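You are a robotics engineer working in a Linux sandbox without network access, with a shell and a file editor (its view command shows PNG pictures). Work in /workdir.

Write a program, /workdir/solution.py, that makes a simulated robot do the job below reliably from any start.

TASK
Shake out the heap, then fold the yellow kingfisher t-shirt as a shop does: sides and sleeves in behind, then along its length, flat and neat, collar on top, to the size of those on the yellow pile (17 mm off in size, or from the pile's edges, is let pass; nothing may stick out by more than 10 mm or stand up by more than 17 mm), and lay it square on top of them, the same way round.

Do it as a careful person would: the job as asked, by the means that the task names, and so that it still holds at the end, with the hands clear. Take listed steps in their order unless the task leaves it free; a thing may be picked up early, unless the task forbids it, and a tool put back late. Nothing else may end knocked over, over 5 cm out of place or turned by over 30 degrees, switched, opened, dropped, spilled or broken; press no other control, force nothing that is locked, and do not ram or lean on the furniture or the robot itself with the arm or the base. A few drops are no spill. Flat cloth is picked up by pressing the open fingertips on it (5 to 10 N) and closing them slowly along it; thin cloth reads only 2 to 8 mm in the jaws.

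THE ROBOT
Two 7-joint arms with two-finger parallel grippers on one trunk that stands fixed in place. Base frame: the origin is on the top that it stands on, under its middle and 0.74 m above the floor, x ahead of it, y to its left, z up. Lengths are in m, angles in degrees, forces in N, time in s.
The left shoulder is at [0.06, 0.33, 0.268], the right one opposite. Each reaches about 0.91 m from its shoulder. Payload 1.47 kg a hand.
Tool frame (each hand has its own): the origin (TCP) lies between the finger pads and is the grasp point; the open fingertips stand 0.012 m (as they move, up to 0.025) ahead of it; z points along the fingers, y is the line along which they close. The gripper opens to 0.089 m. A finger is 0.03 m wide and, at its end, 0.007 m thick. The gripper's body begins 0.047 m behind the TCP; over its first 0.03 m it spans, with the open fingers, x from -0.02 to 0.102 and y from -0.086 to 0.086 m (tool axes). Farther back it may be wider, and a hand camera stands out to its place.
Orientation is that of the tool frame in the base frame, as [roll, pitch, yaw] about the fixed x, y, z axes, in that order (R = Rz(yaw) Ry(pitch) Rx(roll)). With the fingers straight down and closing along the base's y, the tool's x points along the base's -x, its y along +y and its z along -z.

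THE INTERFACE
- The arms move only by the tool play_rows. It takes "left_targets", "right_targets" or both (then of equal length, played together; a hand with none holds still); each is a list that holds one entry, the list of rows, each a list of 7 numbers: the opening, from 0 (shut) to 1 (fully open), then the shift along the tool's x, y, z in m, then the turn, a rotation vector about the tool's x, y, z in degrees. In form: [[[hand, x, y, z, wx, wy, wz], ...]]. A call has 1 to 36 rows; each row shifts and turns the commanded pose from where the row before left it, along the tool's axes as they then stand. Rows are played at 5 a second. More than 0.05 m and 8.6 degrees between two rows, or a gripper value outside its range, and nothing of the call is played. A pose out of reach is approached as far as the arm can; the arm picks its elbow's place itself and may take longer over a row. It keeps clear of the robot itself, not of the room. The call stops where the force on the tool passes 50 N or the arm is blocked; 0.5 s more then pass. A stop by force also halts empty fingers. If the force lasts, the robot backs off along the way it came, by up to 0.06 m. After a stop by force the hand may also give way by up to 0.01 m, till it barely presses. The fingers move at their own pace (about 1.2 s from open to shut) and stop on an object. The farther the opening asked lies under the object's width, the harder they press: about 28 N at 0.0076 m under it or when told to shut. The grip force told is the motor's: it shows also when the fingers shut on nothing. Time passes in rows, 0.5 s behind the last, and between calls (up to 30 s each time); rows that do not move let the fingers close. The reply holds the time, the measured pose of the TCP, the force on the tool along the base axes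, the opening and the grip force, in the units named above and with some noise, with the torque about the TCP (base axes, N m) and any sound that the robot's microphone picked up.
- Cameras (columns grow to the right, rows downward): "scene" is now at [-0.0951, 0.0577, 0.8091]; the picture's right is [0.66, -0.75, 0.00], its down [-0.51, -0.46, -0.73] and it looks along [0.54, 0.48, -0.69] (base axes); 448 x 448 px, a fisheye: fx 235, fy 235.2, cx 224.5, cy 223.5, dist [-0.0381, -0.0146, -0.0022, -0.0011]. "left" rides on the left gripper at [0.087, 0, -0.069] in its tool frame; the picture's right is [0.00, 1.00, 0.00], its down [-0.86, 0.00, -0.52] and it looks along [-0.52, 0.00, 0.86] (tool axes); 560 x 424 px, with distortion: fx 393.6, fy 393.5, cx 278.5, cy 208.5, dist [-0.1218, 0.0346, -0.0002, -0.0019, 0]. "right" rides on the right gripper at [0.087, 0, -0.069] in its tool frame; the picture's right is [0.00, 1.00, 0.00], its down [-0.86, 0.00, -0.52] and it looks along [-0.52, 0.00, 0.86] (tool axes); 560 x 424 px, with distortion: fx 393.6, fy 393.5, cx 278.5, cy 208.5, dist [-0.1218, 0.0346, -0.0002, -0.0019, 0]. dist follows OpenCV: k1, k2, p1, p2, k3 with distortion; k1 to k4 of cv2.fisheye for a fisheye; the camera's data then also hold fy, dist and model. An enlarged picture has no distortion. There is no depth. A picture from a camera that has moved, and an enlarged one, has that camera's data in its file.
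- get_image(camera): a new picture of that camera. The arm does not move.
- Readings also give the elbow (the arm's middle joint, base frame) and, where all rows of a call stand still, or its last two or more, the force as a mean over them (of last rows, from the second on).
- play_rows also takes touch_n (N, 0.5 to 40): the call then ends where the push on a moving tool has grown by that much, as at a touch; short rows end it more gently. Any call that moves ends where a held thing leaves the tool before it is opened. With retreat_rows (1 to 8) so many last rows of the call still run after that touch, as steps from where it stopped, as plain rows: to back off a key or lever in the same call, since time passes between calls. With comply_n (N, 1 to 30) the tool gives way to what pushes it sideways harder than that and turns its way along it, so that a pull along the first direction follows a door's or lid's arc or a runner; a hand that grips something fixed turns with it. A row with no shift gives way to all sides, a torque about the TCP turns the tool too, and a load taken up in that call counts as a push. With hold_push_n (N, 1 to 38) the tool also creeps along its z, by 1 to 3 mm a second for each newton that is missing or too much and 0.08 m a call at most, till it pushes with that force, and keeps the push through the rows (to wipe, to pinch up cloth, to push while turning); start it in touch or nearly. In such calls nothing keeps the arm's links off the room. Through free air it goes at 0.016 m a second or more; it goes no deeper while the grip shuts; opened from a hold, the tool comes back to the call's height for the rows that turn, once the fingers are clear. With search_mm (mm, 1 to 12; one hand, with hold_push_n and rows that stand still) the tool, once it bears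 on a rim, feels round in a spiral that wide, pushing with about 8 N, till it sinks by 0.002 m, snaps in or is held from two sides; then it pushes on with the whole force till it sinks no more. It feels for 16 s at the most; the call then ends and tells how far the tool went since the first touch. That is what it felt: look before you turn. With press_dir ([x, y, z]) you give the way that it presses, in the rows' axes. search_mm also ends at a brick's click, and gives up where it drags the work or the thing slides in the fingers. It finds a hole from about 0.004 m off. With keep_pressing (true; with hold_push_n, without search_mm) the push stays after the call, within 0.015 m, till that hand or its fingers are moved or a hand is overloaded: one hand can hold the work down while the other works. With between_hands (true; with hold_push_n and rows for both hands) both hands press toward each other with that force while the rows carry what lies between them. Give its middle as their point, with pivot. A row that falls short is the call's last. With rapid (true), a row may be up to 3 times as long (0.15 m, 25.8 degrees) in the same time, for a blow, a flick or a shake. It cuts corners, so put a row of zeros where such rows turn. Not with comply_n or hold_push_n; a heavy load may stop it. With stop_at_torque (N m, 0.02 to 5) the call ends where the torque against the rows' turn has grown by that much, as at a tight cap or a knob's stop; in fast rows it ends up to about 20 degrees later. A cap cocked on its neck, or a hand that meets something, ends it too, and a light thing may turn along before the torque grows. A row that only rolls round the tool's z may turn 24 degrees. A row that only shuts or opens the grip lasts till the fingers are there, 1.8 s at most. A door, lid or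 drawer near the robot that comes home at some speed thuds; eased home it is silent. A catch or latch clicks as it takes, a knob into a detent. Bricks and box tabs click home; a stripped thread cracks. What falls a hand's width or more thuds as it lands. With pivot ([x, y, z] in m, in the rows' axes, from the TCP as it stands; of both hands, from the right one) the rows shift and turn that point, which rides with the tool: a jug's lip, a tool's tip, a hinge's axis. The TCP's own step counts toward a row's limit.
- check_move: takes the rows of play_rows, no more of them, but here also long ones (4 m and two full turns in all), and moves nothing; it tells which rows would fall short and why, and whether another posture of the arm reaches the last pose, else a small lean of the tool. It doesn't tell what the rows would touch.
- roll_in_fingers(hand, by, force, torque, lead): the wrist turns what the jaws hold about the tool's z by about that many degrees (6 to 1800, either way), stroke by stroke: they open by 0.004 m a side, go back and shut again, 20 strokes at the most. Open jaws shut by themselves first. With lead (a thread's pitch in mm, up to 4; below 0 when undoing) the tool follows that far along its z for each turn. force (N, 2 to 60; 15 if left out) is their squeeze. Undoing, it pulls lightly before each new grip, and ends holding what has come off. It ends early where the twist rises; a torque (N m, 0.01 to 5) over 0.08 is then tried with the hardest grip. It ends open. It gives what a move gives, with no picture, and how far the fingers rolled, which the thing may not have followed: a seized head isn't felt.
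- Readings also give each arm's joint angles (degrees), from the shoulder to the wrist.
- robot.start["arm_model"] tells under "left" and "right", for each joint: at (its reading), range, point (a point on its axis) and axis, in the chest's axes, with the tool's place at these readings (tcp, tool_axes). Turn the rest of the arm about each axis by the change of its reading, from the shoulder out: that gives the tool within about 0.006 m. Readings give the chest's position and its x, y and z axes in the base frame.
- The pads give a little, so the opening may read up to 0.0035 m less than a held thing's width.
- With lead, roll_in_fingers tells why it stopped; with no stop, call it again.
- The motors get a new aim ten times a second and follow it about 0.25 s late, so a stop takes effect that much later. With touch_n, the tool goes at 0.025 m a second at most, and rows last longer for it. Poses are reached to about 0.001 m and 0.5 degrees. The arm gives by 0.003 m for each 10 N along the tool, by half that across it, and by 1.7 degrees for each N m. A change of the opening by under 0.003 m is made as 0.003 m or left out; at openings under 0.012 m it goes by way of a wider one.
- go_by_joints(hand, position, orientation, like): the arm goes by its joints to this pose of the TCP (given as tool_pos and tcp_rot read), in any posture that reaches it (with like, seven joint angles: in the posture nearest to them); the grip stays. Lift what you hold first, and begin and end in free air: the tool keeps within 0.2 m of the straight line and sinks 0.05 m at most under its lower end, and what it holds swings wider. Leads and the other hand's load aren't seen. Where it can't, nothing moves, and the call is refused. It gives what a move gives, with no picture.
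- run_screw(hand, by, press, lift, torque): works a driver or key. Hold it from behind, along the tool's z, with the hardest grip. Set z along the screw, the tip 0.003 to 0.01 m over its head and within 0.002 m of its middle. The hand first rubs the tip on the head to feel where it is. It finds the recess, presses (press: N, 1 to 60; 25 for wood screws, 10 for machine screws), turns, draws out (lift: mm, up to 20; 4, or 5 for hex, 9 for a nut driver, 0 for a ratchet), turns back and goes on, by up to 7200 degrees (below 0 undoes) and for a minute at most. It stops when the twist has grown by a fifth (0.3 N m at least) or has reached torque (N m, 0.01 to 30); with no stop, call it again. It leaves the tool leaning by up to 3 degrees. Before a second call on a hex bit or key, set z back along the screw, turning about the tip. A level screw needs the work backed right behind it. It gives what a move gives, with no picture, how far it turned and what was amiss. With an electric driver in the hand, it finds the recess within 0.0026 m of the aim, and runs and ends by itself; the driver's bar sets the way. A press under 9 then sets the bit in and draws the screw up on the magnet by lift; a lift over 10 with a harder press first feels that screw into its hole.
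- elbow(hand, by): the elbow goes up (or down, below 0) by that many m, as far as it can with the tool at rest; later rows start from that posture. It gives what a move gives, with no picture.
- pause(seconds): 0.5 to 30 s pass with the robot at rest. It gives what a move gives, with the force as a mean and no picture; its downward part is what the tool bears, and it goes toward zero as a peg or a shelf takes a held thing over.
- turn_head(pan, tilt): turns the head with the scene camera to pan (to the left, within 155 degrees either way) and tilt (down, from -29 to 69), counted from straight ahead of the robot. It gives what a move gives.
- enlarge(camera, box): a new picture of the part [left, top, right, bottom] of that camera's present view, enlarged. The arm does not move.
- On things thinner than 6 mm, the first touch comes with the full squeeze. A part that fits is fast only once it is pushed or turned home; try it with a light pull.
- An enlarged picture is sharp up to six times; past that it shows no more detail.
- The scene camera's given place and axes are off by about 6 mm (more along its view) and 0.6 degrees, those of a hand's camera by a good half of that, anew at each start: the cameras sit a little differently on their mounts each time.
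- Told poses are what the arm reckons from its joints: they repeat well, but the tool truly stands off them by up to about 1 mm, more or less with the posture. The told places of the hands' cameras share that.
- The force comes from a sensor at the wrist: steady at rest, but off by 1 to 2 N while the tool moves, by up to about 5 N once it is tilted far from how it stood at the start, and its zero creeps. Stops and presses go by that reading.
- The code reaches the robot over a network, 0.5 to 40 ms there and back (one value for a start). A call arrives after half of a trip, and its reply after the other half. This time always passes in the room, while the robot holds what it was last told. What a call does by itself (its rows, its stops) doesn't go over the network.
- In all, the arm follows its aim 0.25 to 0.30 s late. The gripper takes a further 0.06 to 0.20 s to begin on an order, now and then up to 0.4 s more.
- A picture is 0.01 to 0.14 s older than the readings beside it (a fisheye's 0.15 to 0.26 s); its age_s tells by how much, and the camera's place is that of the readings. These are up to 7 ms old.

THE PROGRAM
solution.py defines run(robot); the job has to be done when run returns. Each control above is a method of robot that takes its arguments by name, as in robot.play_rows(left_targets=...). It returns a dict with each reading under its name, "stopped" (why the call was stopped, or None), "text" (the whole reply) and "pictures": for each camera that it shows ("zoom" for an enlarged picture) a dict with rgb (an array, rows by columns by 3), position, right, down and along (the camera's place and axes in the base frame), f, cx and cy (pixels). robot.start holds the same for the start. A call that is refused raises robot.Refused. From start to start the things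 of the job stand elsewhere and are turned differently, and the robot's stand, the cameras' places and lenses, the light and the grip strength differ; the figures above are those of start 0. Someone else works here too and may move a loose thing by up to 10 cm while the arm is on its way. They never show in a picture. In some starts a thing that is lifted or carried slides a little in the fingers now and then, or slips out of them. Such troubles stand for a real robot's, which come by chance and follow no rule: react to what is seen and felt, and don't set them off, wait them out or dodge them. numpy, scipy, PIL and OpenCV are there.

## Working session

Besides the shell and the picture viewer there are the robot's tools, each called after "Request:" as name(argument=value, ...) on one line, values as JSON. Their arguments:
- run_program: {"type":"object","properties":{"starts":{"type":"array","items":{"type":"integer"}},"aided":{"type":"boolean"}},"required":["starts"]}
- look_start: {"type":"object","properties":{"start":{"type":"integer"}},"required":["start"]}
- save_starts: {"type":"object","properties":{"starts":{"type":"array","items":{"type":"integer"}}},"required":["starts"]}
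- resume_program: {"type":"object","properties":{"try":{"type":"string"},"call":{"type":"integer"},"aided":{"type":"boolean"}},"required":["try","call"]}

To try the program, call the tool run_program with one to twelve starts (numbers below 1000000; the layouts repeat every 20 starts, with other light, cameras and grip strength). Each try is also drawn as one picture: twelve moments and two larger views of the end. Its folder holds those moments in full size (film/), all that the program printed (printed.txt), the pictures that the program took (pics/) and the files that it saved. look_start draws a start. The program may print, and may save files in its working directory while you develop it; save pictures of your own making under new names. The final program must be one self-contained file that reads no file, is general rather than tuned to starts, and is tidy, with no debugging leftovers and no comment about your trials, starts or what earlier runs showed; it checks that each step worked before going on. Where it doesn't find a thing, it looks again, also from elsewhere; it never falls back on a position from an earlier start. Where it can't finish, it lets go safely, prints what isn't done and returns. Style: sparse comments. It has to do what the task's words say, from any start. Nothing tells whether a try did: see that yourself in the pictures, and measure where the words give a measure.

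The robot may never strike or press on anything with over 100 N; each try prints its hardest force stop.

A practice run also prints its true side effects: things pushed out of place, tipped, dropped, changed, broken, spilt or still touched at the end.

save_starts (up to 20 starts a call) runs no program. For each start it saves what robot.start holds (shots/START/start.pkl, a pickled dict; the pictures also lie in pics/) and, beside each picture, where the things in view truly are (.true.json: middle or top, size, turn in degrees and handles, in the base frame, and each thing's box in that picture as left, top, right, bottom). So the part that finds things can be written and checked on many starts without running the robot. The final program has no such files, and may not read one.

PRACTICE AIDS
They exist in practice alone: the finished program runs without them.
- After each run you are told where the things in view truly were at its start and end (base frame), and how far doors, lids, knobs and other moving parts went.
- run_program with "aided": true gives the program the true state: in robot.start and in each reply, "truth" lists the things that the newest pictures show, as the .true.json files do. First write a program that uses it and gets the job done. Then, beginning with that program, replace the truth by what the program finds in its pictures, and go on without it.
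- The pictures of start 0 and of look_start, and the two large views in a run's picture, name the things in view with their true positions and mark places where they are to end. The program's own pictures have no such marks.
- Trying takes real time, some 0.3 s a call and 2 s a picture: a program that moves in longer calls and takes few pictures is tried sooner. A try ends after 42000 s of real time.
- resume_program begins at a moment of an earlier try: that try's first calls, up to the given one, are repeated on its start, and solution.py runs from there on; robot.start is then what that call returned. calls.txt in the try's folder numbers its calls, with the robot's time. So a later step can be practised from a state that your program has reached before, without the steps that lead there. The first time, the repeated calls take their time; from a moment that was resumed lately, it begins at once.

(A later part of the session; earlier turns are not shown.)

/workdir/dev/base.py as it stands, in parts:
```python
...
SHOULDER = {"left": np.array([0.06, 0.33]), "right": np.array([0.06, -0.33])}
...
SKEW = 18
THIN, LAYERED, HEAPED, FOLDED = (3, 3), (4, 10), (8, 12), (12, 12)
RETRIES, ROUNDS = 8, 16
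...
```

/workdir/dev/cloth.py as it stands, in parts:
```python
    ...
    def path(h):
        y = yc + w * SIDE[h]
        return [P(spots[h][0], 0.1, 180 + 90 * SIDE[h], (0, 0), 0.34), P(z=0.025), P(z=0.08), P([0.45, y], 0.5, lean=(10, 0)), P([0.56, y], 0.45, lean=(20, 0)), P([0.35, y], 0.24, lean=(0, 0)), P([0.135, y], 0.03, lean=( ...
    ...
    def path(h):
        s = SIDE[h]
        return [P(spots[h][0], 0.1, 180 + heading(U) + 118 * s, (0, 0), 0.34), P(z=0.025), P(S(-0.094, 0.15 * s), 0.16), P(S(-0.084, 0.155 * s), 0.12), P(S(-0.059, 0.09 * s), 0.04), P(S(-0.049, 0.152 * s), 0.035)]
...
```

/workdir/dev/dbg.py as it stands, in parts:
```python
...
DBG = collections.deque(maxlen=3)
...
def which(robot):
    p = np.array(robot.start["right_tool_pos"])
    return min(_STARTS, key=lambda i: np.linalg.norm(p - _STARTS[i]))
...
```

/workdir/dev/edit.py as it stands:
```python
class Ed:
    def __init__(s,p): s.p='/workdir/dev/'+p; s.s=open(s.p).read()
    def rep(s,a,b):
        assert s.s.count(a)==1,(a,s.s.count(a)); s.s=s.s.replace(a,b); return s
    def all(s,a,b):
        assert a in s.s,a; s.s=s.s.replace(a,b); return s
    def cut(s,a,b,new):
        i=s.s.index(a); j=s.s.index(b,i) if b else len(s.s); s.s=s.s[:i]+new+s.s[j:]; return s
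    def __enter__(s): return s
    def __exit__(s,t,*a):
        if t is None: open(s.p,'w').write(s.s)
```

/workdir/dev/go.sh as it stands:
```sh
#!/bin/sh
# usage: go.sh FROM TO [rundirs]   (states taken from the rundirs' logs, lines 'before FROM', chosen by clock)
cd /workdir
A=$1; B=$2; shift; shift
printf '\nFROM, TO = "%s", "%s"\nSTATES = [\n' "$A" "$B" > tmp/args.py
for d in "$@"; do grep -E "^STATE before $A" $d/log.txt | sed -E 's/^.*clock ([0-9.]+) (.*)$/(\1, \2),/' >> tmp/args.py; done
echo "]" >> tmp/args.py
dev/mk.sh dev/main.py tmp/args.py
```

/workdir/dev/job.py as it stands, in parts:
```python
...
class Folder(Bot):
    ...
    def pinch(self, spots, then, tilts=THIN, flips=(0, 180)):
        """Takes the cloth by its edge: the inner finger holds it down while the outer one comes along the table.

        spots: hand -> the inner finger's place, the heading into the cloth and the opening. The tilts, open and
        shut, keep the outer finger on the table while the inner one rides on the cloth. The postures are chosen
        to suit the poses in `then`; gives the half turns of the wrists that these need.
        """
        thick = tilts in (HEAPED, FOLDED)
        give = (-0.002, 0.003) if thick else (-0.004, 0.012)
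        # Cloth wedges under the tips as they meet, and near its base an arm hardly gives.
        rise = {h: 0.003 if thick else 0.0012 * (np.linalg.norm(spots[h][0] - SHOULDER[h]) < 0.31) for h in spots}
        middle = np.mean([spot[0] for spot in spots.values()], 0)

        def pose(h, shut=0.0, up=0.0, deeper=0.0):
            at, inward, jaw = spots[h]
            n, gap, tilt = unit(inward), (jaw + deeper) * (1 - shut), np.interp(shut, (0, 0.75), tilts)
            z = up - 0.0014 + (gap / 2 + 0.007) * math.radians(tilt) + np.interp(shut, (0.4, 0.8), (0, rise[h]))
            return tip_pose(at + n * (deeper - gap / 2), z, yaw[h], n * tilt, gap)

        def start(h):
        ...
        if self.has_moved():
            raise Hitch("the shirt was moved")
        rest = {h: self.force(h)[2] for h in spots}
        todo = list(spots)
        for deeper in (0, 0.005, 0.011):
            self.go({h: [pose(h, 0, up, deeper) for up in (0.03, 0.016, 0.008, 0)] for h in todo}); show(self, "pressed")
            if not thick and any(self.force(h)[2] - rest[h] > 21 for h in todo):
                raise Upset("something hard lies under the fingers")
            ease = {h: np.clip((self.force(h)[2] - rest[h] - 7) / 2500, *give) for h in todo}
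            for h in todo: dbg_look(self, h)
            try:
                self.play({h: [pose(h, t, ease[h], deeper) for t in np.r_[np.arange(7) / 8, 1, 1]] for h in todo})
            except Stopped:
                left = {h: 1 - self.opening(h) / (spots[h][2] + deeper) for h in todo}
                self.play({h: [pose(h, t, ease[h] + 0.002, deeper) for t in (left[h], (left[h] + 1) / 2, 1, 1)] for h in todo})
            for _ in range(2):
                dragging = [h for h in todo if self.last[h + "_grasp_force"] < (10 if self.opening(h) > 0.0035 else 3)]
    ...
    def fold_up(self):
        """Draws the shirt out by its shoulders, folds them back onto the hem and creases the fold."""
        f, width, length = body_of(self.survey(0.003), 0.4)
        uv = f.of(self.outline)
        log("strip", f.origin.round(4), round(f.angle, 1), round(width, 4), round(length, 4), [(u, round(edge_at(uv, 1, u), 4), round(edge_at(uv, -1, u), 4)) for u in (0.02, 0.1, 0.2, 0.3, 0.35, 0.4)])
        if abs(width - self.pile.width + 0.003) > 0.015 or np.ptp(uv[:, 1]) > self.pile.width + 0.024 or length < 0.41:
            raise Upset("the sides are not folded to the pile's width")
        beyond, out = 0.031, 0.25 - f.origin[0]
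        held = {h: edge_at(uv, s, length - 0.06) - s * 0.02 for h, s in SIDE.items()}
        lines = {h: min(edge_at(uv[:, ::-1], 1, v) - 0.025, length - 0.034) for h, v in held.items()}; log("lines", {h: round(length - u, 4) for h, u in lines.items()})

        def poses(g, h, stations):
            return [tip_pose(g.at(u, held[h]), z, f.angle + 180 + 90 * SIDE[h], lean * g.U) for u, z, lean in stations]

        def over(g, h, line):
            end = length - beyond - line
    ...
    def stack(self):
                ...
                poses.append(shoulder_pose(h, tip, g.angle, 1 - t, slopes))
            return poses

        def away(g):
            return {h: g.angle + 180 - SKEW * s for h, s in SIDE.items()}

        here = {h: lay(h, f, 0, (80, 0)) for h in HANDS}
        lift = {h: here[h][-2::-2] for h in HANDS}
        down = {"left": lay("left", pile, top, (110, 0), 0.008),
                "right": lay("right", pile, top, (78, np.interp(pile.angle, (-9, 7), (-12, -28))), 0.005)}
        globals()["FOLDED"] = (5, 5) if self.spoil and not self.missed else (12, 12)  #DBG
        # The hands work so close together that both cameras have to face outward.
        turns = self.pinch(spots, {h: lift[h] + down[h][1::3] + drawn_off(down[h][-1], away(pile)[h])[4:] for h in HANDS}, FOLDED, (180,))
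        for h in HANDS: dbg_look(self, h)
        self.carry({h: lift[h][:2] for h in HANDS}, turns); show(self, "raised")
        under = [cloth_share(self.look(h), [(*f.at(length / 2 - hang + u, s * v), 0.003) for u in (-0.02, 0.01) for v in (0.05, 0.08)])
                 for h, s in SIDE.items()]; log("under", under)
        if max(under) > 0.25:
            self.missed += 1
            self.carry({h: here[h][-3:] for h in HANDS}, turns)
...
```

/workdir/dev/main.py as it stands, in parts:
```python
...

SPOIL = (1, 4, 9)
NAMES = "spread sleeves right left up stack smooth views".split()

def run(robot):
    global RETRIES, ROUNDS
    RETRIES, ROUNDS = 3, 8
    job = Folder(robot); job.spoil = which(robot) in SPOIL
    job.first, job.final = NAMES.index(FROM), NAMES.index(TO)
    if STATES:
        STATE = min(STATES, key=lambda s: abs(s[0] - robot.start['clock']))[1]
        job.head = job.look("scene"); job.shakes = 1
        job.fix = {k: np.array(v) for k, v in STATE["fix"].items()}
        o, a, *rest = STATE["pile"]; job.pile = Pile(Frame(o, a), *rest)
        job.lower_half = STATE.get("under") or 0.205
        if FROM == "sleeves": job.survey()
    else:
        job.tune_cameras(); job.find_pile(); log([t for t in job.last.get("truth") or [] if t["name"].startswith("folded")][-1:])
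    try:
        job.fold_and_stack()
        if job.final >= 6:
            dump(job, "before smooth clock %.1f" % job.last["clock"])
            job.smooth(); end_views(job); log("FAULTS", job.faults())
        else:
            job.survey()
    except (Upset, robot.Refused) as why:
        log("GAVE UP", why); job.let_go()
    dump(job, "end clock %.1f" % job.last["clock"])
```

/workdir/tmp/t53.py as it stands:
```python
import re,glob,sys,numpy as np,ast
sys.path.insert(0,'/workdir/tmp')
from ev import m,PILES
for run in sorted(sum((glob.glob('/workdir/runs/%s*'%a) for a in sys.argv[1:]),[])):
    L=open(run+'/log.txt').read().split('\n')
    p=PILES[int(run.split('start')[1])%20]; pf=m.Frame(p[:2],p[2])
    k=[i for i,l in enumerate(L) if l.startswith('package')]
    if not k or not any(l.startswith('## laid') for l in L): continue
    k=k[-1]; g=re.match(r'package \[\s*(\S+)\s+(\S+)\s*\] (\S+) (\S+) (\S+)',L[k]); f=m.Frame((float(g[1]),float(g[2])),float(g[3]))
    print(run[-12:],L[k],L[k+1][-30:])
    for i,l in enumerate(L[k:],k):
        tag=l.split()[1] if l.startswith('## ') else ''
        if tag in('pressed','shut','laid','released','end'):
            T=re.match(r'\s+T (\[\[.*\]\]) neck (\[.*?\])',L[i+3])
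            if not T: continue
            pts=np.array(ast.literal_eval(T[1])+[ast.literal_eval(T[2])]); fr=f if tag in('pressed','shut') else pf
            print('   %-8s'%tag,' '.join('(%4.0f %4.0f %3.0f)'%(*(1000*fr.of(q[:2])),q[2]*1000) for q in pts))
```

```bash
cd /workdir && python3 - <<'E'
import sys; sys.path.insert(0,'dev')
from edit import Ed
with Ed('base.py') as e:
    e.rep("(4, 10), (8, 12), (12, 12)", "(4, 10), (8, 12), (10, 12)")
with Ed('job.py') as e:
    e.rep('''        give = (-0.002, 0.003) if thick else (-0.004, 0.012)
        # Cloth wedges under the tips as they meet, and near its base an arm hardly gives.
        rise = {h: 0.003 if thick else 0.0012 * (np.linalg.norm(spots[h][0] - SHOULDER[h]) < 0.31) for h in spots}
''','''        # Cloth wedges under the tips as they meet, a tilted finger digs in, and near its base an arm hardly gives.
        stiff = {h: np.linalg.norm(spots[h][0] - SHOULDER[h]) < 0.31 for h in spots}
        rise = {h: 0.003 if thick else 0.0012 * stiff[h] for h in spots}
        give = {h: (-0.0004, 0.003) if thick else (-0.0008 if stiff[h] else -0.004, 0.012) for h in spots}
''')
    e.rep("/ 2500, *give) for h in todo}", "/ 2500, *give[h]) for h in todo}")
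    e.rep("0.031, 0.25 - f.origin[0]", "0.031, 0.265 - f.origin[0]")
    e.rep("(110, 0), 0.008)", "(110, 0), 0.006)")
    e.rep("(-12, -28))), 0.005)", "(-12, -28))), 0.004)")
    e.rep('''        globals()["FOLDED"] = (5, 5) if self.spoil and not self.missed else (12, 12)  #DBG
''','')
with Ed('main.py') as e:
    e.rep("SPOIL = (1, 4, 9)\n","")
    e.rep("; job.spoil = which(robot) in SPOIL","")
E
dev/go.sh spread views; python3 tmp/t56.py "[(0.36,(10,12))]"; cat dev/see.py
```

```text
(10, 12) 0.360 -0.013 -8 pile  -4 room   1  | l tw -50 shut J4 161 J6   6 J5   -7; least j6   1 at  7/44(k7) | r tw   0 shut J4 161 J6  12 J5  -36; least joints  16 at 35/44(k7)
(10, 12) 0.360 -0.013 -8 pile  14 room   4  | l tw -25 shut J4 160 J6   7 J5  -25; least j6   4 at  7/45(k7) | r tw   0 shut J4 161 J6  12 J5  -36; least j6  16 at  8/45(k7)
(10, 12) 0.360 -0.013 -8 pile  -9 room   2  | l tw -25 shut J4 160 J6   7 J5  -25; least j6   4 at  7/44(k7) | r tw   0 shut J4 161 J6  12 J5  -36; least joints   2 at 36/44(k7)
(10, 12) 0.360  0.017  5 pile  -4 room   9  | l tw -25 shut J4 162 J6  11 J5  -37; least j6  15 at  7/43(k7) | r tw   0 shut J4 158 J6   9 J5  -32; least j6   9 at  8/43(k7)
(10, 12) 0.360  0.017  5 pile  14 room   9  | l tw -25 shut J4 162 J6  11 J5  -37; least wall   9 at 37/44(k7) | r tw   0 shut J4 158 J6   9 J5  -32; least j6   9 at  8/44(k7)
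(10, 12) 0.360  0.017  5 pile  -9 room   2  | l tw -25 shut J4 162 J6  11 J5  -37; least j6  15 at  7/43(k7) | r tw   0 shut J4 158 J6   9 J5  -32; least joints   2 at 35/43(k7)
(10, 12) 0.350 -0.066 -4 pile  -4 room   0  | l tw -50 shut J4 153 J6  10 J5    5; least miss   2 at  9/45(k7) | r tw   0 shut J4 172 J6   6 J5  -21; least j6   0 at  7/45(k7)
(10, 12) 0.350 -0.066 -4 pile  14 room   0  | l tw -25 shut J4 152 J6  11 J5  -19; least j6  16 at  7/47(k7) | r tw   0 shut J4 172 J6   6 J5  -21; least j6   0 at  7/47(k7)
(10, 12) 0.350 -0.066 -4 pile  -9 room   0  | l tw -25 shut J4 152 J6  11 J5  -19; least j6  16 at  7/45(k7) | r tw   0 shut J4 172 J6   6 J5  -21; least j6   0 at  7/45(k7)


CELL = 0.001
CORNER = np.array([0.0, -0.5])
CELLS = (700, 1200)
GRID = np.stack(np.indices(CELLS), -1) * CELL + CORNER


def plan_view(cam, image, z=0.0):
    """The image as it would look from straight above if all lay at height z, and where it is known."""
    coarse = np.stack(np.indices((CELLS[0] // 10 + 1, CELLS[1] // 10 + 1)), -1) * 10 * CELL + CORNER
    uv = cam.project(np.dstack([coarse, np.full(coarse.shape[:2], z)])).astype(np.float32)
    at = (np.indices(CELLS) / 10).astype(np.float32)
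    uv = np.dstack([ndimage.map_coordinates(uv[..., k], at, order=1) for k in (0, 1)])
    flat, known = (cv2.remap(a.astype(np.float32), uv, None, cv2.INTER_LINEAR) for a in (image, cam.clear))
    return flat, known > 0.99


def table_texture(cam):
    rgb, known = plan_view(cam, cam.rgb)
    soft = cv2.GaussianBlur(rgb, (0, 0), 2) + 4
    tint = soft / soft.sum(2, keepdims=True)
    near = known & (GRID[..., 0] < 0.5)
    yellow = yellowness(soft)
    plain = near & (yellow < np.median(yellow[near]))
    bare = known & (np.linalg.norm(tint - np.median(tint[plain], 0), axis=2) < 0.06)
    grey = np.log(rgb.mean(2) + 8)
    detail = cv2.GaussianBlur(grey, (0, 0), 1.5) - cv2.GaussianBlur(grey, (0, 0), 7)
    return detail * bare, ndimage.minimum_filter(bare, 65)


def matches(a, b, half=24, reach=24):
    """Places where two cameras show the same patch of the table."""
    (da, good_a), (db, good_b) = a, b
    out = []
    for i in range(60, 540, 25):
        for j in range(60, CELLS[1] - 60, 25):
            if not (good_a[i, j] and good_b[i, j]):
                continue
            wide = half + reach
            score = cv2.matchTemplate(db[i - wide:i + wide + 1, j - wide:j + wide + 1],
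                                      da[i - half:i + half + 1, j - half:j + half + 1], cv2.TM_CCOEFF_NORMED)
            k, m = np.unravel_index(np.argmax(score), score.shape)
            if score[k, m] < 0.6 or not (0 < k < 2 * reach and 0 < m < 2 * reach):
                continue
            fine = [0.5 * (s[0] - s[2]) / (s[0] - 2 * s[1] + s[2] - 1e-9) for s in (score[k - 1:k + 2, m], score[k, m - 1:m + 2])]
            out.append([GRID[i, j], GRID[i, j] + (np.array([k, m]) - reach + fine) * CELL])
    return np.array(out).reshape(-1, 2, 2)


def calibrate(cams):
    """Corrections of the camera mounts that make all views of the table agree."""
    names = ("scene", *HANDS)
    textures = [table_texture(c) for c in cams]
    pairs = []
    for i, j in zip(*np.triu_indices(len(cams), 1)):
        found = matches(textures[i], textures[j]) if cams[j].name != "scene" else []
        if len(found):
            pairs.append([(cams[k], np.c_[found[:, n], np.zeros(len(found))] - cams[k].pos) for n, k in enumerate((i, j))])
    spread = np.outer([1, 0.6, 0.6], [0.006] * 3 + [0.01] * 3)

    def landing(cam, rays, fixes):
        true = cam.corrected(fixes[names.index(cam.name)])
        d = rays @ cam.R.T @ true.R
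        return true.pos[:2] - d[:, :2] * (true.pos[2] / d[:, 2:])

    def misfit(x):
        fixes = x.reshape(3, 6) * spread
        return np.concatenate([x] + [(landing(*a, fixes) - landing(*b, fixes)).ravel() / 0.001 for a, b in pairs])

    x = least_squares(misfit, np.zeros(18), loss="soft_l1").x
    fit = least_squares(misfit, x, loss="cauchy")
    log("calibration", len(fit.fun) // 2, "median mm", np.median(np.abs(fit.fun[18:])).round(2), fit.x.round(1))
    return dict(zip(names, fit.x.reshape(3, 6) * spread))


def yellowness(rgb):
    r, g, b = np.moveaxis(np.asarray(rgb, np.float32), -1, 0)
    return (np.minimum(r, g) - b) / (np.maximum(r, g) + 6)


def yellow(cam):
    """Above 0 where the picture shows the shirts' colour, in light, in shade or in glare."""
    r, g, b = np.moveaxis(cv2.GaussianBlur(cam.rgb.astype(np.float32), (0, 0), 0.6), -1, 0)
    depth = g - b - 0.6 * np.abs(r - g)
    purity = depth / (g + 6)
    sure = (purity > 0.42) & (depth > 35)
    usual, tone = (np.percentile(depth[sure], 70), np.median(purity[sure])) if sure.sum() > 200 else (150, 0.55)
    lit = np.minimum(depth / usual - 0.5, np.maximum(purity - tone + 0.22, (g - 200) / 100))
    shaded = np.minimum(purity - np.clip(tone - 0.14, 0.36, 0.46), depth / usual - 0.35)
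    glare = np.min([g - 230, g - b - 30, 0.35 * (g - b) - (r - g)], 0) / 100 - (cam.name != "scene")
    return np.max([lit, shaded, glare], 0)


def blue(cam, tail=False):
    """Where the picture shows the bird's blue, or just the teal of its tail."""
    r, g, b = np.moveaxis(cv2.GaussianBlur(cam.rgb.astype(np.float32), (0, 0), 1), -1, 0)
    if tail:
        return (r < 0.6 * g) & (b > 0.75 * g) & (b < 1.12 * g) & (g > 45)
    return (b > 1.3 * r) & (b > g) & (b > 60)


def share_of(mask, cam, points):
    inside = np.zeros(mask.shape, np.uint8)
    cv2.fillConvexPoly(inside, cv2.convexHull(cam.project(points).round().astype(np.int32)), 1)
    return mask[inside > 0].mean()


def print_share(cam, points, tail=False):
    return share_of(blue(cam, tail), cam, points)


def cloth_share(cam, points):
    return share_of(yellowness(cv2.GaussianBlur(cam.rgb, (0, 0), 1.5)) > 0.4, cam, points)


def blobs(mask, least=0.004):
    """Outlines of the mask's parts in m, the largest first."""
    mask = cv2.morphologyEx(mask.astype(np.uint8), cv2.MORPH_OPEN, np.ones((3, 3), np.uint8))
    mask = cv2.morphologyEx(mask, cv2.MORPH_CLOSE, cv2.getStructuringElement(cv2.MORPH_ELLIPSE, (9, 9)))
    found = cv2.findContours(mask, cv2.RETR_EXTERNAL, cv2.CHAIN_APPROX_NONE)[0]
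    found = sorted((c for c in found if cv2.contourArea(c) * CELL**2 > least), key=cv2.contourArea, reverse=True)
    return [c[:, 0, ::-1] * CELL + CORNER for c in found]


def cells(points):
    return tuple(np.round((points - CORNER) / CELL).astype(int).T)


def filled(outline, grow=0.0):
    mask = np.zeros(CELLS, np.uint8)
    pts = np.round((outline - CORNER) / CELL).astype(np.int32)[:, ::-1].copy()
    cv2.fillPoly(mask, [pts], 1)
    if grow:
        cv2.polylines(mask, [pts], True, int(grow > 0), int(2 * abs(grow) / CELL))
    return mask > 0


def hull(points):
    corners = cv2.convexHull(points.astype(np.float32))[:, 0]
    return np.vstack([np.linspace(a, b, int(np.linalg.norm(b - a) / CELL) + 1, endpoint=False)
                      for a, b in zip(corners, np.roll(corners, -1, 0))])


def raised(points, z):
    return np.c_[points, np.full(len(points), z)]


def cloth_mask(cam, z):
    score, known = plan_view(cam, yellow(cam), z)
    return (score > 0) & known


def on_board(cam, outline, z):
    rgb, known = plan_view(cam, cam.rgb, z)
    ring = rgb[filled(outline, 0.015) & ~filled(outline, 0.005) & known]
    return len(ring) > 0 and np.mean(ring[:, 0] > 0.97 * ring[:, 1]) > 0.5


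def bare_share(cam, region, z):
    """How much of the region shows a colour other than the shirts'."""
    rgb, known = plan_view(cam, cam.rgb, z)
    bare = ~cloth_mask(cam, z) & (np.ptp(rgb, axis=2) > 0.15 * rgb.max(2)) & (rgb.max(2) > 45)
    return (bare & region & known).sum() / max((region & known).sum(), 1)


def same_shape(a, b):
    """Whether two outlines differ by little more than a shift and a turn."""
    a, b = (o - GRID[filled(o)].mean(0) for o in (hull(a), hull(b)))
    turned = [Frame((0, 0), angle).of(a) for angle in range(-30, 31, 2)]
    return min(max(cKDTree(p).query(q)[0].max() for p, q in ((t, b), (b, t))) for t in turned) < 0.018


def height_of(top, other, outline, z):
    """Height at which two cameras agree best on what the first shows inside the outline."""
    px = top.project(raised(GRID[filled(outline, -0.015)][::7], z))
    tints = [cv2.GaussianBlur(yellowness(c.rgb), (0, 0), 1) for c in (top, other)]

    def sample(k, at):
        return ndimage.map_coordinates(tints[k], at.T[::-1], order=1, mode="nearest")

    heights = np.arange(0.0, 0.15, 0.001)
    fits = [np.corrcoef(sample(0, px), sample(1, other.project(top.on_plane(px, h))))[0, 1] for h in heights]
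    log("height", heights[np.argmax(fits)], max(fits))
    return heights[np.argmax(fits)]


class Frame:
    """Axes on the table: u along the angle, v to its left."""

    def __init__(self, origin, angle):
        self.origin, self.angle = np.array(origin, float), angle
        self.U, self.V = unit(angle), unit(angle + 90)

    def at(self, u, v):
        return self.origin + u * self.U + v * self.V

    def of(self, xy):
        return (np.asarray(xy) - self.origin) @ np.array([self.U, self.V]).T


def edge_line(uv, side, low, high):
    """Slope and offset of the outline's left (1) or right (-1) edge between two values of u."""
    u = np.arange(low, high, 0.004)
    v = np.array([side * (side * uv[np.abs(uv[:, 0] - at) < 0.002, 1]).max(initial=-1) for at in u])
    keep = np.abs(v) < 1
    if keep.sum() < 4:
        raise Upset("the shirt does not have the expected outline")
    for _ in range(3):
        line = np.polyfit(u[keep], v[keep], 1)
        off = np.abs(np.polyval(line, u) - v)
        keep = off <= max(0.0015, np.percentile(off, 70))
    return line


def folded_shirt(cam, outline, z):
    """Middle and axis (from the collar to the fold, where the bird lies), length and width of a folded shirt."""
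    middle, (a, b), angle = cv2.minAreaRect(outline.astype(np.float32))
    f = Frame(middle, nearest(angle + 90 * (b > a), 0, 180))
    bird = GRID[filled(outline) & (plan_view(cam, blue(cam), z)[0] > 0.5)]
    f = Frame(middle, f.angle + 180 * (f.of(bird)[:, 0].sum() < 0))
    uv = f.of(outline)
    slopes = [edge_line(uv, s, -0.075, 0.085)[0] for s in (1, -1)] + [-edge_line(uv[:, ::-1], 1, -0.07, 0.07)[0]]
    f = Frame(middle, nearest(f.angle + math.degrees(np.median(slopes)), 0))
    uv = f.of(outline)
    left, right = (edge_line(uv, s, -0.075, 0.085)[1] for s in (1, -1))
    fold, tips = edge_line(uv[:, ::-1], 1, -0.07, 0.07)[1], uv[:, 0].min()
    return Frame(f.at((fold + tips) / 2, (left + right) / 2), f.angle), fold - tips, left - right


def edge_at(uv, side, u, reach=0.01):
    return np.polyval(edge_line(uv, side, u - reach, u + reach + 1e-6), u)


def corners_of(outline, reach=25, widest=128):
    """Indices of the outline's outward corners."""
    back, ahead = (np.roll(outline, k, 0) - outline for k in (reach, -reach))
    turn = back[:, 0] * ahead[:, 1] - back[:, 1] * ahead[:, 0]
    angle = np.degrees(np.arctan2(np.abs(turn), (back * ahead).sum(1)))
    angle[~filled(outline)[cells(outline + (back + ahead) / 3)]] = 180
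    angle += 1e-6 * np.arange(len(angle))
    return np.flatnonzero((angle < widest) & (angle == ndimage.minimum_filter1d(angle, 2 * reach, mode="wrap")))


def find_hem(outline):
    """Frame at the middle of a straight edge as long as the hem, with u into the cloth, and half its length."""
    inside = GRID[filled(outline)][::5]
    best, found = 0.26, None
    for a, b in itertools.permutations(outline[np.union1d(corners_of(outline), corners_of(outline, 45))], 2):
        half = np.linalg.norm(a - b) / 2
        if not 0.85 < half / HEM_HALF < 1.08:
            continue
        f = Frame((a + b) / 2, heading(a - b) - 90)
        u, v = f.of(inside).T
        band = (u > 0) & (u < 0.07) & (np.abs(v) < half)
        stray = (u < 0.07) & (np.abs(v) < half + 0.08) & ~band
        misfit = abs(1 - (band.sum() - stray.sum()) * 5 * CELL**2 / (0.14 * half)) + abs(1 - half / HEM_HALF)
        if misfit < best:
            best, found = misfit, (f, half)
    log("hem misfit", round(best, 2))
    return found


def body_of(outline, upto):
    """Frame at the middle of the near edge, along the sides as far as u = upto; the width and the length."""
    f = Frame((outline[:, 0].min(), outline[:, 1].mean()), 0)
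    for _ in range(3):
        left, right = (edge_line(f.of(outline), s, 0.025, upto) for s in (1, -1))
        f = Frame(f.at(0, (left[1] + right[1]) / 2), f.angle + math.degrees(math.atan((left[0] + right[0]) / 2)))
        width = np.polyval(left - right, upto / 2)
        f = Frame(f.at(edge_at(f.of(outline)[:, ::-1], -1, 0, 0.4 * width), 0), f.angle)
    return f, width, f.of(outline)[:, 0].max()


def far_ends(outline, clearance, hem, kept):
    """Two corners for the left and the right hand, each with the heading into the cloth.

    These are the cuffs if the hem is known; else the corner at the place `kept` and the one that hung
    lowest, which lies farthest ahead or behind; else those farthest apart.
    """
    points = outline[::3]
    worth = np.zeros(len(points))
    worth[corners_of(outline, 15, 135) // 3] = 0.03
    worth[corners_of(outline, 25, 115) // 3] = 0.07
    worth = ndimage.maximum_filter1d(worth, 7, mode="wrap") - (points[:, 0] > 0.535) - (points[:, 0] < 0.12)
    worth -= clearance(points) < 0.025
    left, right = (worth - (np.linalg.norm(points - SHOULDER[h], axis=1) < 0.25) for h in HANDS)
    apart = points[:, None] - points
    score = np.linalg.norm(apart, axis=2)
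    if hem:
        score = np.abs(apart @ hem[0].V)
    elif kept is not None:
        pair = np.abs(points[:, :1] - kept[0]) - np.linalg.norm(points - kept, axis=1)
        score = np.maximum(pair, pair.T) - (score < 0.17)
    score += left[:, None] + right - (apart @ unit(80) < 0)
    inside = GRID[filled(outline)]
    ends = points[list(np.unravel_index(np.argmax(score), score.shape))]
    return [(p, heading(inside[np.linalg.norm(inside - p, axis=1) < 0.035].mean(0) - p)) for p in ends]
```

```bash
cd /workdir && cp dev/job.py tmp/job_048.py
```

```text
(no output)
```

Request:
run_program(starts=[622,625,626,628,632,634,637,639], aided=true)

```text
start 622: the program ran to its end; ended at 464 s after 252 calls; force stops 0; side effects: none; picture: runs/048_start622/film.png
truly, at the start (base frame, m): yellow kingfisher t-shirt middle [0.281, 0.093, 0.032], its own corners (two of the hem, then the upper outer ends) [[0.285, 0.014, 0.001], [0.276, 0.086, 0.001], [0.379, 0.142, 0.001], [0.204, 0.038, 0.001]], the middle of its top edge [0.303, 0.177, 0.005], 21% lying open; folded yellow t-shirt middle [0.366, 0.402, 0.043], turned 95.0 degrees; folded yellow t-shirt middle [0.354, 0.394, 0.022], turned 93.0 degrees; shirt ware board middle [0.361, 0.397, 0.006], turned 94.0 degrees
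truly, at the end (base frame, m): yellow kingfisher t-shirt middle [0.382, 0.403, 0.065], its own corners (two of the hem, then the upper outer ends) [[0.3, 0.396, 0.063], [0.266, 0.426, 0.063], [0.4, 0.362, 0.063], [0.369, 0.415, 0.073]], the middle of its top edge [0.265, 0.391, 0.055], 27% lying open; folded yellow t-shirt middle [0.366, 0.402, 0.043], turned 95.0 degrees; folded yellow t-shirt middle [0.354, 0.394, 0.022], turned 93.0 degrees; shirt ware board middle [0.361, 0.397, 0.006], turned 94.0 degrees

start 625: the program ran to its end; ended at 423 s after 225 calls; force stops 0; side effects: none; picture: runs/048_start625/film.png
truly, at the start (base frame, m): yellow kingfisher t-shirt middle [0.299, 0.087, 0.032], its own corners (two of the hem, then the upper outer ends) [[0.295, 0.166, 0.001], [0.304, 0.094, 0.001], [0.201, 0.038, 0.001], [0.376, 0.142, 0.001]], the middle of its top edge [0.277, 0.003, 0.005], 20% lying open; folded yellow t-shirt middle [0.339, 0.43, 0.043], turned 95.0 degrees; folded yellow t-shirt middle [0.327, 0.422, 0.022], turned 92.0 degrees; shirt ware board middle [0.334, 0.424, 0.006], turned 94.0 degrees
truly, at the end (base frame, m): yellow kingfisher t-shirt middle [0.357, 0.434, 0.065], its own corners (two of the hem, then the upper outer ends) [[0.272, 0.413, 0.06], [0.263, 0.442, 0.06], [0.388, 0.402, 0.063], [0.342, 0.493, 0.073]], the middle of its top edge [0.237, 0.413, 0.055], 27% lying open; folded yellow t-shirt middle [0.339, 0.43, 0.043], turned 95.0 degrees; folded yellow t-shirt middle [0.327, 0.422, 0.022], turned 92.0 degrees; shirt ware board middle [0.334, 0.424, 0.006], turned 94.0 degrees

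start 626: the program ran to its end; ended at 403 s after 215 calls; force stops 0; side effects: none; picture: runs/048_start626/film.png
truly, at the start (base frame, m): yellow kingfisher t-shirt middle [0.281, 0.093, 0.032], its own corners (two of the hem, then the upper outer ends) [[0.285, 0.014, 0.001], [0.276, 0.086, 0.001], [0.379, 0.142, 0.001], [0.204, 0.038, 0.001]], the middle of its top edge [0.303, 0.177, 0.005], 21% lying open; folded yellow t-shirt middle [0.358, 0.394, 0.043], turned 86.0 degrees; folded yellow t-shirt middle [0.348, 0.394, 0.022], turned 84.0 degrees; shirt ware board middle [0.352, 0.389, 0.006], turned 85.0 degrees
truly, at the end (base frame, m): yellow kingfisher t-shirt middle [0.37, 0.39, 0.065], its own corners (two of the hem, then the upper outer ends) [[0.263, 0.38, 0.069], [0.263, 0.416, 0.064], [0.383, 0.337, 0.063], [0.383, 0.447, 0.07]], the middle of its top edge [0.253, 0.382, 0.072], 27% lying open; folded yellow t-shirt middle [0.358, 0.394, 0.043], turned 86.0 degrees; folded yellow t-shirt middle [0.348, 0.394, 0.022], turned 84.0 degrees; shirt ware board middle [0.352, 0.389, 0.006], turned 85.0 degrees

start 628: the program ran to its end; ended at 396 s after 209 calls; force stops 0; side effects: none; picture: runs/048_start628/film.png
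truly, at the start (base frame, m): yellow kingfisher t-shirt middle [0.281, 0.093, 0.032], its own corners (two of the hem, then the upper outer ends) [[0.285, 0.014, 0.001], [0.276, 0.086, 0.001], [0.379, 0.142, 0.001], [0.204, 0.038, 0.001]], the middle of its top edge [0.303, 0.177, 0.005], 21% lying open; folded yellow t-shirt middle [0.351, 0.397, 0.043], turned 87.0 degrees; folded yellow t-shirt middle [0.341, 0.397, 0.022], turned 84.0 degrees; shirt ware board middle [0.345, 0.393, 0.006], turned 86.0 degrees
truly, at the end (base frame, m): yellow kingfisher t-shirt middle [0.368, 0.393, 0.064], its own corners (two of the hem, then the upper outer ends) [[0.286, 0.397, 0.062], [0.266, 0.431, 0.062], [0.377, 0.347, 0.063], [0.37, 0.447, 0.069]], the middle of its top edge [0.246, 0.406, 0.055], 27% lying open; folded yellow t-shirt middle [0.351, 0.397, 0.043], turned 87.0 degrees; folded yellow t-shirt middle [0.341, 0.397, 0.022], turned 84.0 degrees; shirt ware board middle [0.345, 0.393, 0.006], turned 86.0 degrees

start 632: the program ran to its end; ended at 434 s after 230 calls; force stops 0; side effects: none; picture: runs/048_start632/film.png
truly, at the start (base frame, m): yellow kingfisher t-shirt middle [0.299, 0.087, 0.032], its own corners (two of the hem, then the upper outer ends) [[0.295, 0.166, 0.001], [0.304, 0.094, 0.001], [0.201, 0.038, 0.001], [0.376, 0.142, 0.001]], the middle of its top edge [0.277, 0.003, 0.005], 20% lying open; folded yellow t-shirt middle [0.358, 0.388, 0.043], turned 88.0 degrees; folded yellow t-shirt middle [0.348, 0.387, 0.022], turned 85.0 degrees; shirt ware board middle [0.353, 0.384, 0.006], turned 87.0 degrees
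truly, at the end (base frame, m): yellow kingfisher t-shirt middle [0.377, 0.394, 0.064], its own corners (two of the hem, then the upper outer ends) [[0.295, 0.397, 0.06], [0.269, 0.42, 0.06], [0.398, 0.365, 0.06], [0.388, 0.429, 0.073]], the middle of its top edge [0.251, 0.389, 0.055], 28% lying open; folded yellow t-shirt middle [0.358, 0.388, 0.043], turned 88.0 degrees; folded yellow t-shirt middle [0.348, 0.387, 0.022], turned 85.0 degrees; shirt ware board middle [0.353, 0.384, 0.006], turned 87.0 degrees

start 634: the program ran to its end; ended at 399 s after 213 calls; force stops 0; side effects: none; picture: runs/048_start634/film.png
truly, at the start (base frame, m): yellow kingfisher t-shirt middle [0.281, 0.093, 0.032], its own corners (two of the hem, then the upper outer ends) [[0.285, 0.014, 0.001], [0.276, 0.086, 0.001], [0.379, 0.142, 0.001], [0.204, 0.038, 0.001]], the middle of its top edge [0.303, 0.177, 0.005], 21% lying open; folded yellow t-shirt middle [0.337, 0.412, 0.043], turned 81.0 degrees; folded yellow t-shirt middle [0.327, 0.415, 0.022], turned 78.0 degrees; shirt ware board middle [0.331, 0.408, 0.006], turned 79.0 degrees
truly, at the end (base frame, m): yellow kingfisher t-shirt middle [0.35, 0.41, 0.064], its own corners (two of the hem, then the upper outer ends) [[0.265, 0.411, 0.06], [0.249, 0.457, 0.063], [0.357, 0.361, 0.066], [0.338, 0.466, 0.069]], the middle of its top edge [0.228, 0.424, 0.055], 28% lying open; folded yellow t-shirt middle [0.337, 0.412, 0.043], turned 81.0 degrees; folded yellow t-shirt middle [0.327, 0.415, 0.022], turned 78.0 degrees; shirt ware board middle [0.331, 0.408, 0.006], turned 79.0 degrees

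start 637: the program ran to its end; ended at 456 s after 242 calls; force stops 0; side effects: none; picture: runs/048_start637/film.png
truly, at the start (base frame, m): yellow kingfisher t-shirt middle [0.299, 0.087, 0.032], its own corners (two of the hem, then the upper outer ends) [[0.295, 0.166, 0.001], [0.304, 0.094, 0.001], [0.201, 0.038, 0.001], [0.376, 0.142, 0.001]], the middle of its top edge [0.277, 0.003, 0.005], 20% lying open; folded yellow t-shirt middle [0.337, 0.408, 0.043], turned 91.0 degrees; folded yellow t-shirt middle [0.327, 0.405, 0.022], turned 88.0 degrees; shirt ware board middle [0.332, 0.404, 0.006], turned 90.0 degrees
truly, at the end (base frame, m): yellow kingfisher t-shirt middle [0.351, 0.411, 0.064], its own corners (two of the hem, then the upper outer ends) [[0.265, 0.402, 0.063], [0.25, 0.442, 0.061], [0.358, 0.448, 0.065], [0.349, 0.466, 0.072]], the middle of its top edge [0.229, 0.386, 0.055], 29% lying open; folded yellow t-shirt middle [0.337, 0.408, 0.043], turned 91.0 degrees; folded yellow t-shirt middle [0.327, 0.405, 0.022], turned 88.0 degrees; shirt ware board middle [0.332, 0.404, 0.006], turned 90.0 degrees

start 639: the program ran to its end; ended at 392 s after 211 calls; force stops 0; side effects: none; picture: runs/048_start639/film.png
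truly, at the start (base frame, m): yellow kingfisher t-shirt middle [0.281, 0.093, 0.032], its own corners (two of the hem, then the upper outer ends) [[0.285, 0.014, 0.001], [0.276, 0.086, 0.001], [0.379, 0.142, 0.001], [0.204, 0.038, 0.001]], the middle of its top edge [0.303, 0.177, 0.005], 21% lying open; folded yellow t-shirt middle [0.339, 0.413, 0.043], turned 91.0 degrees; folded yellow t-shirt middle [0.329, 0.409, 0.022], turned 88.0 degrees; shirt ware board middle [0.334, 0.408, 0.006], turned 89.0 degrees
truly, at the end (base frame, m): yellow kingfisher t-shirt middle [0.359, 0.414, 0.064], its own corners (two of the hem, then the upper outer ends) [[0.278, 0.412, 0.06], [0.244, 0.457, 0.061], [0.4, 0.389, 0.061], [0.344, 0.477, 0.068]], the middle of its top edge [0.235, 0.415, 0.055], 27% lying open; folded yellow t-shirt middle [0.339, 0.413, 0.043], turned 91.0 degrees; folded yellow t-shirt middle [0.329, 0.409, 0.022], turned 88.0 degrees; shirt ware board middle [0.334, 0.408, 0.006], turned 89.0 degrees
```

```bash
cd /workdir; ls runs/048_start622; python3 tmp/t43.py runs/048_* 2>&1 | cut -c1-260; for d in runs/048_*; do echo $d $(grep -h -E "^over" $d/log.txt | cut -d']' -f1) $(grep REPORT $d/log.txt | tail -1 | grep -o "top [0-9.]*"); grep -E "UPSET|MISS|SHORT|^under|STOPPED|CURLED" $d/log.txt | cut -c1-160; done
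```

```text
calls.txt
film
film.png
log.txt
pics
printed.txt
solution.py
048_start622 strip 0.1709 pkg ('0.178', '0.2235') | pile u -110  111 v  -92   90 W 182 L 221 [180 | u -116  120 v  -93   96 W 189 L 236 [173, 182, 187, 187, 180] [[119, -75], [105, 89], [-94, 81], [-85, -87]]
048_start625 strip 0.1772 pkg ('0.1805', '0.2241') | pile u -109  111 v  -94   88 W 182 L 220 [179 | u -116  119 v  -93   98 W 192 L 235 [171, 177, 186, 189, 184] [[116, -77], [108, 97], [-122, 45], [-97, -77]]
048_start626 strip 0.1729 pkg ('0.1794', '0.2217') | pile u -113  109 v  -95   90 W 184 L 222 [181 | u -121  109 v  -97   91 W 188 L 230 [178, 183, 184, 181, 174] [[109, -83], [98, 88], [-98, 81], [-95, -84]]
048_start628 strip 0.1765 pkg ('0.1845', '0.2204') | pile u -111  110 v  -91   89 W 180 L 221 [178 | u -111  114 v  -96   89 W 185 L 225 [170, 176, 181, 184, 178] [[105, 85], [-88, 83], [-96, -76], [113, -93]]
048_start632 strip 0.1813 pkg ('0.1861', '0.2249') | pile u -110  111 v  -93   90 W 183 L 221 [181 | u -116  121 v  -88  110 W 197 L 237 [173, 181, 190, 194, 191] [[118, -76], [101, 104], [-98, 83], [-92, -70]]
048_start634 strip 0.176 pkg ('0.1787', '0.2241') | pile u -112  111 v  -93   90 W 182 L 223 [181 | u -124  115 v  -95   96 W 191 L 239 [176, 182, 188, 188, 181] [[94, 94], [-91, 86], [-97, -80], [114, -82]]
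048_start637 strip 0.1812 pkg ('0.1867', '0.2248') | pile u -109  110 v  -91   90 W 181 L 219 [178 | u -116  115 v  -94  102 W 196 L 231 [179, 183, 188, 191, 189] [[114, -83], [97, 102], [-86, 88], [-113, -75]]
048_start639 strip 0.1753 pkg ('0.1829', '0.2242') | pile u -111  110 v  -91   90 W 181 L 221 [180 | u -111  115 v  -96   96 W 192 L 226 [175, 179, 187, 191, 185] [[112, -93], [111, 90], [-87, 88], [-98, -65]]
runs/048_start622 over [0.01 0.0072 0.0051 0.0024 top 0.082
CURLED
under [(0.0), (0.001188495364868077)]
runs/048_start625 over [0.0096 0.0113 0.007 0.001 top 0.082
under [(0.0), (0.029396984924623115)]
runs/048_start626 over [0.0008 0.0014 0.0069 0.0039 top 0.082
under [(0.0), (0.0)]
runs/048_start628 over [0.0056 0.0017 0.0011 0.0051 top 0.082
under [(0.0), (0.0)]
SHORT 0.008 []
runs/048_start632 over [ 0.011 0.0203 0.0065 -0.0029 top 0.083
under [(0.0), (0.00246669955599408)]
runs/048_start634 over [0.0058 0.0078 0.0137 0.0026 top 0.081
under [(0.0), (0.0)]
runs/048_start637 over [0.0059 0.0131 0.008 0.0054 top 0.082
STOPPED clock: 178.9
UPSET in right a move ended early (stopped in row 3 (left hand): the arm was blocked (arm near the other arm); the commanded pose is now the measured one)
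CURLED
under [(0.0), (0.001125872551227201)]
runs/048_start639 over [0.0065 0.0085 0.0026 0.004 top 0.084
under [(0.0), (0.0)]
```

```bash
cd /workdir && python3 tmp/t52.py 048 | sed -n '/== stack/,$p' | cut -c1-200; python3 tmp/t53.py 048 | grep -vE "shut|released" | cut -c1-200
```

```text
== stack
622 l x 0.28 op 47 tilt 10 outer -1.3 inner 8.0 F 1.1 | shut tip 6.3 F 9.3 op 7.2 
622 r x 0.26 op 48 tilt 10 outer -1.2 inner 8.5 F 1.3 | shut tip 5.8 F 12.0 op 4.4 
625 l x 0.27 op 47 tilt 9 outer -1.1 inner 7.8 F 1.5 | shut tip 5.9 F 10.0 op 6.4 
625 r x 0.27 op 47 tilt 11 outer -2.0 inner 8.2 F 1.1 | shut tip 5.6 F 12.9 op 4.8 
626 l x 0.28 op 47 tilt 10 outer -0.8 inner 8.5 F 0.4 | shut tip 5.2 F 8.2 op 6.8 
626 r x 0.27 op 47 tilt 10 outer -1.0 inner 8.7 F 0.7 | shut tip 5.8 F 15.9 op 8.0 
628 l x 0.28 op 47 tilt 10 outer -1.3 inner 8.4 F 1.3 | shut tip 6.3 F 13.4 op 4.4 
628 r x 0.26 op 47 tilt 10 outer -1.3 inner 8.3 F 1.2 | shut tip 6.0 F 9.5 op 4.4 
632 l x 0.29 op 47 tilt 10 outer -1.4 inner 8.2 F 1.5 | shut tip 5.5 F 13.8 op 6.8 
632 r x 0.27 op 47 tilt 10 outer -1.1 inner 8.3 F 2.4 | shut tip 6.2 F 12.3 op 3.6 
634 l x 0.28 op 47 tilt 10 outer -0.5 inner 8.8 F 2.6 | shut tip 6.1 F 9.3 op 5.9 
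634 r x 0.27 op 48 tilt 10 outer -1.8 inner 8.1 F 1.2 | shut tip 5.0 F 14.1 op 5.9 
637 l x 0.28 op 47 tilt 10 outer -0.9 inner 8.4 F 1.0 | shut tip 5.6 F 10.3 op 5.2 
637 r x 0.27 op 47 tilt 10 outer -0.8 inner 9.0 F 1.6 | shut tip 6.6 F 12.4 op 4.8 
639 l x 0.27 op 47 tilt 10 outer -1.4 inner 8.4 F 0.8 | shut tip 5.8 F 9.1 op 5.5 
639 r x 0.27 op 48 tilt 10 outer -1.0 inner 8.9 F 1.0 | shut tip 5.5 F 13.0 op 5.3 
048_start622 package [ 0.3567 -0.0388] -7.4 0.178 0.2235 24763 line 0.04973238958752477
   pressed  ( -75    1  12) ( -99   33  13) (  22  -48   9) ( -21   20  19) (-105    3   7)
   laid     ( -63    1  59) ( -81   34  78) (  33  -44  62) (   5   12  74) ( -97    1  71)
   end      ( -65    2  61) ( -98   33  62) (  31  -43  62) (   2   13  75) (-103   -1  55)
   end      ( -66   -0  63) ( -98   33  63) (  30  -43  63) (   4   13  73) (-102   -2  55)
048_start625 package [ 0.3569 -0.0032] 2.2 0.1805 0.2241 5531 line 0.053562950428155315
   pressed  ( -77   -9   7) ( -75   20   8) (  36  -40  16) ( -10   67  17) (-109    0   6)
   laid     ( -67   -9  60) ( -75   20  59) (  47  -33  63) (  11   59  70) ( -85    5  79)
   end      ( -67   -9  60) ( -75   20  59) (  46  -33  63) (   8   61  72) (-104   -4  55)
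   end      ( -68  -11  60) ( -75   19  60) (  46  -32  63) (   8   62  73) (-103   -8  55)
048_start626 package [ 0.369  -0.0465] -4.4 0.1794 0.2217 9972 line 0.044254232754279976
   pressed  ( -99  -16  16) ( -93   22   9) (  24  -60   9) (  13   61  18) (-107  -11  19)
   laid     ( -90  -17  75) ( -85   15  75) (  28  -57  63) (  23   55  71) ( -96  -13  85)
   end      ( -94  -18  70) ( -96   15  64) (  28  -57  63) (  22   55  71) (-106  -16  74)
   end      ( -94  -21  69) ( -96   15  64) (  29  -55  63) (  21   55  70) (-104  -19  72)
048_start628 package [ 0.3591 -0.0248] -8.6 0.1845 0.2204 67244 line 0.04347719776986725
   pressed  ( -79   -4  10) ( -88   36  13) (  13  -49   9) (  -0   54  15) (-109    7   8)
   laid     ( -64   -2  59) ( -82   33  67) (  30  -51  62) (  18   51  69) ( -94   10  76)
   end      ( -64   -2  61) ( -87   31  62) (  30  -51  62) (  17   50  70) (-107    5  55)
   end      ( -65   -3  62) ( -87   30  62) (  29  -49  63) (  16   51  69) (-105    3  55)
048_start632 package [ 0.3705 -0.0139] -9.6 0.1861 0.2249 91514 line 0.04811646914429152
   pressed  ( -79   -7   9) ( -88   30  14) (  32  -31   6) (   8   48  20) (-108   -0  13)
   laid     ( -60    5  59) ( -84   29  68) (  45  -24  63) (  31   38  76) ( -90   -1  86)
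   end      ( -63    6  61) ( -91   29  61) (  42  -22  63) (  26   41  76) (-109   -2  55)
   end      ( -63    7  60) ( -90   29  60) (  41  -22  60) (  29   42  73) (-107   -3  55)
048_start634 package [ 0.363  -0.0511] -2.8 0.1787 0.2241 2620998 line 0.050514874682621
   pressed  ( -77  -11   7) ( -90   30  13) (  27  -50  13) ( -10   59  23) (-107    2  11)
   laid     ( -69  -10  60) ( -86   35  70) (  32  -46  66) (  -4   53  70) ( -89    0  89)
   end      ( -70  -10  61) ( -94   30  63) (  32  -46  66) (  -5   53  72) (-111   -2  55)
   end      ( -71  -12  60) ( -94   31  63) (  28  -47  66) (  -7   53  69) (-110   -5  55)
048_start637 package [ 0.361  -0.0118] -4.9 0.1867 0.2248 9209 line 0.051023366986392094
   pressed  ( -80   -5   8) ( -84   34  12) (  15   33  14) ( -17   57  15) (-109  -18   9)
   laid     ( -66   -5  63) ( -74   36  67) (  30   34  67) (  24   56  73) ( -86  -16  79)
   end      ( -71   -4  63) ( -87   37  59) (  20   39  67) (  12   58  74) (-108  -18  55)
   end      ( -72   -5  63) ( -86   36  61) (  22   40  65) (  13   58  72) (-108  -20  55)
048_start639 package [ 0.3615 -0.0244] -1.5 0.1829 0.2242 8202 line 0.050346374952548206
   pressed  ( -74   -5   6) ( -96   46  13) (  53  -28   9) ( -16   64  16) (-108    6  12)
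   laid     ( -60    2  60) ( -76   41  79) (  63  -26  61) (   6   61  67) ( -88    5  84)
   end      ( -61    2  60) ( -95   45  62) (  62  -25  61) (   6   62  68) (-107    5  56)
   end      ( -61    0  60) ( -94   46  61) (  61  -25  61) (   6   64  68) (-104    4  55)
```

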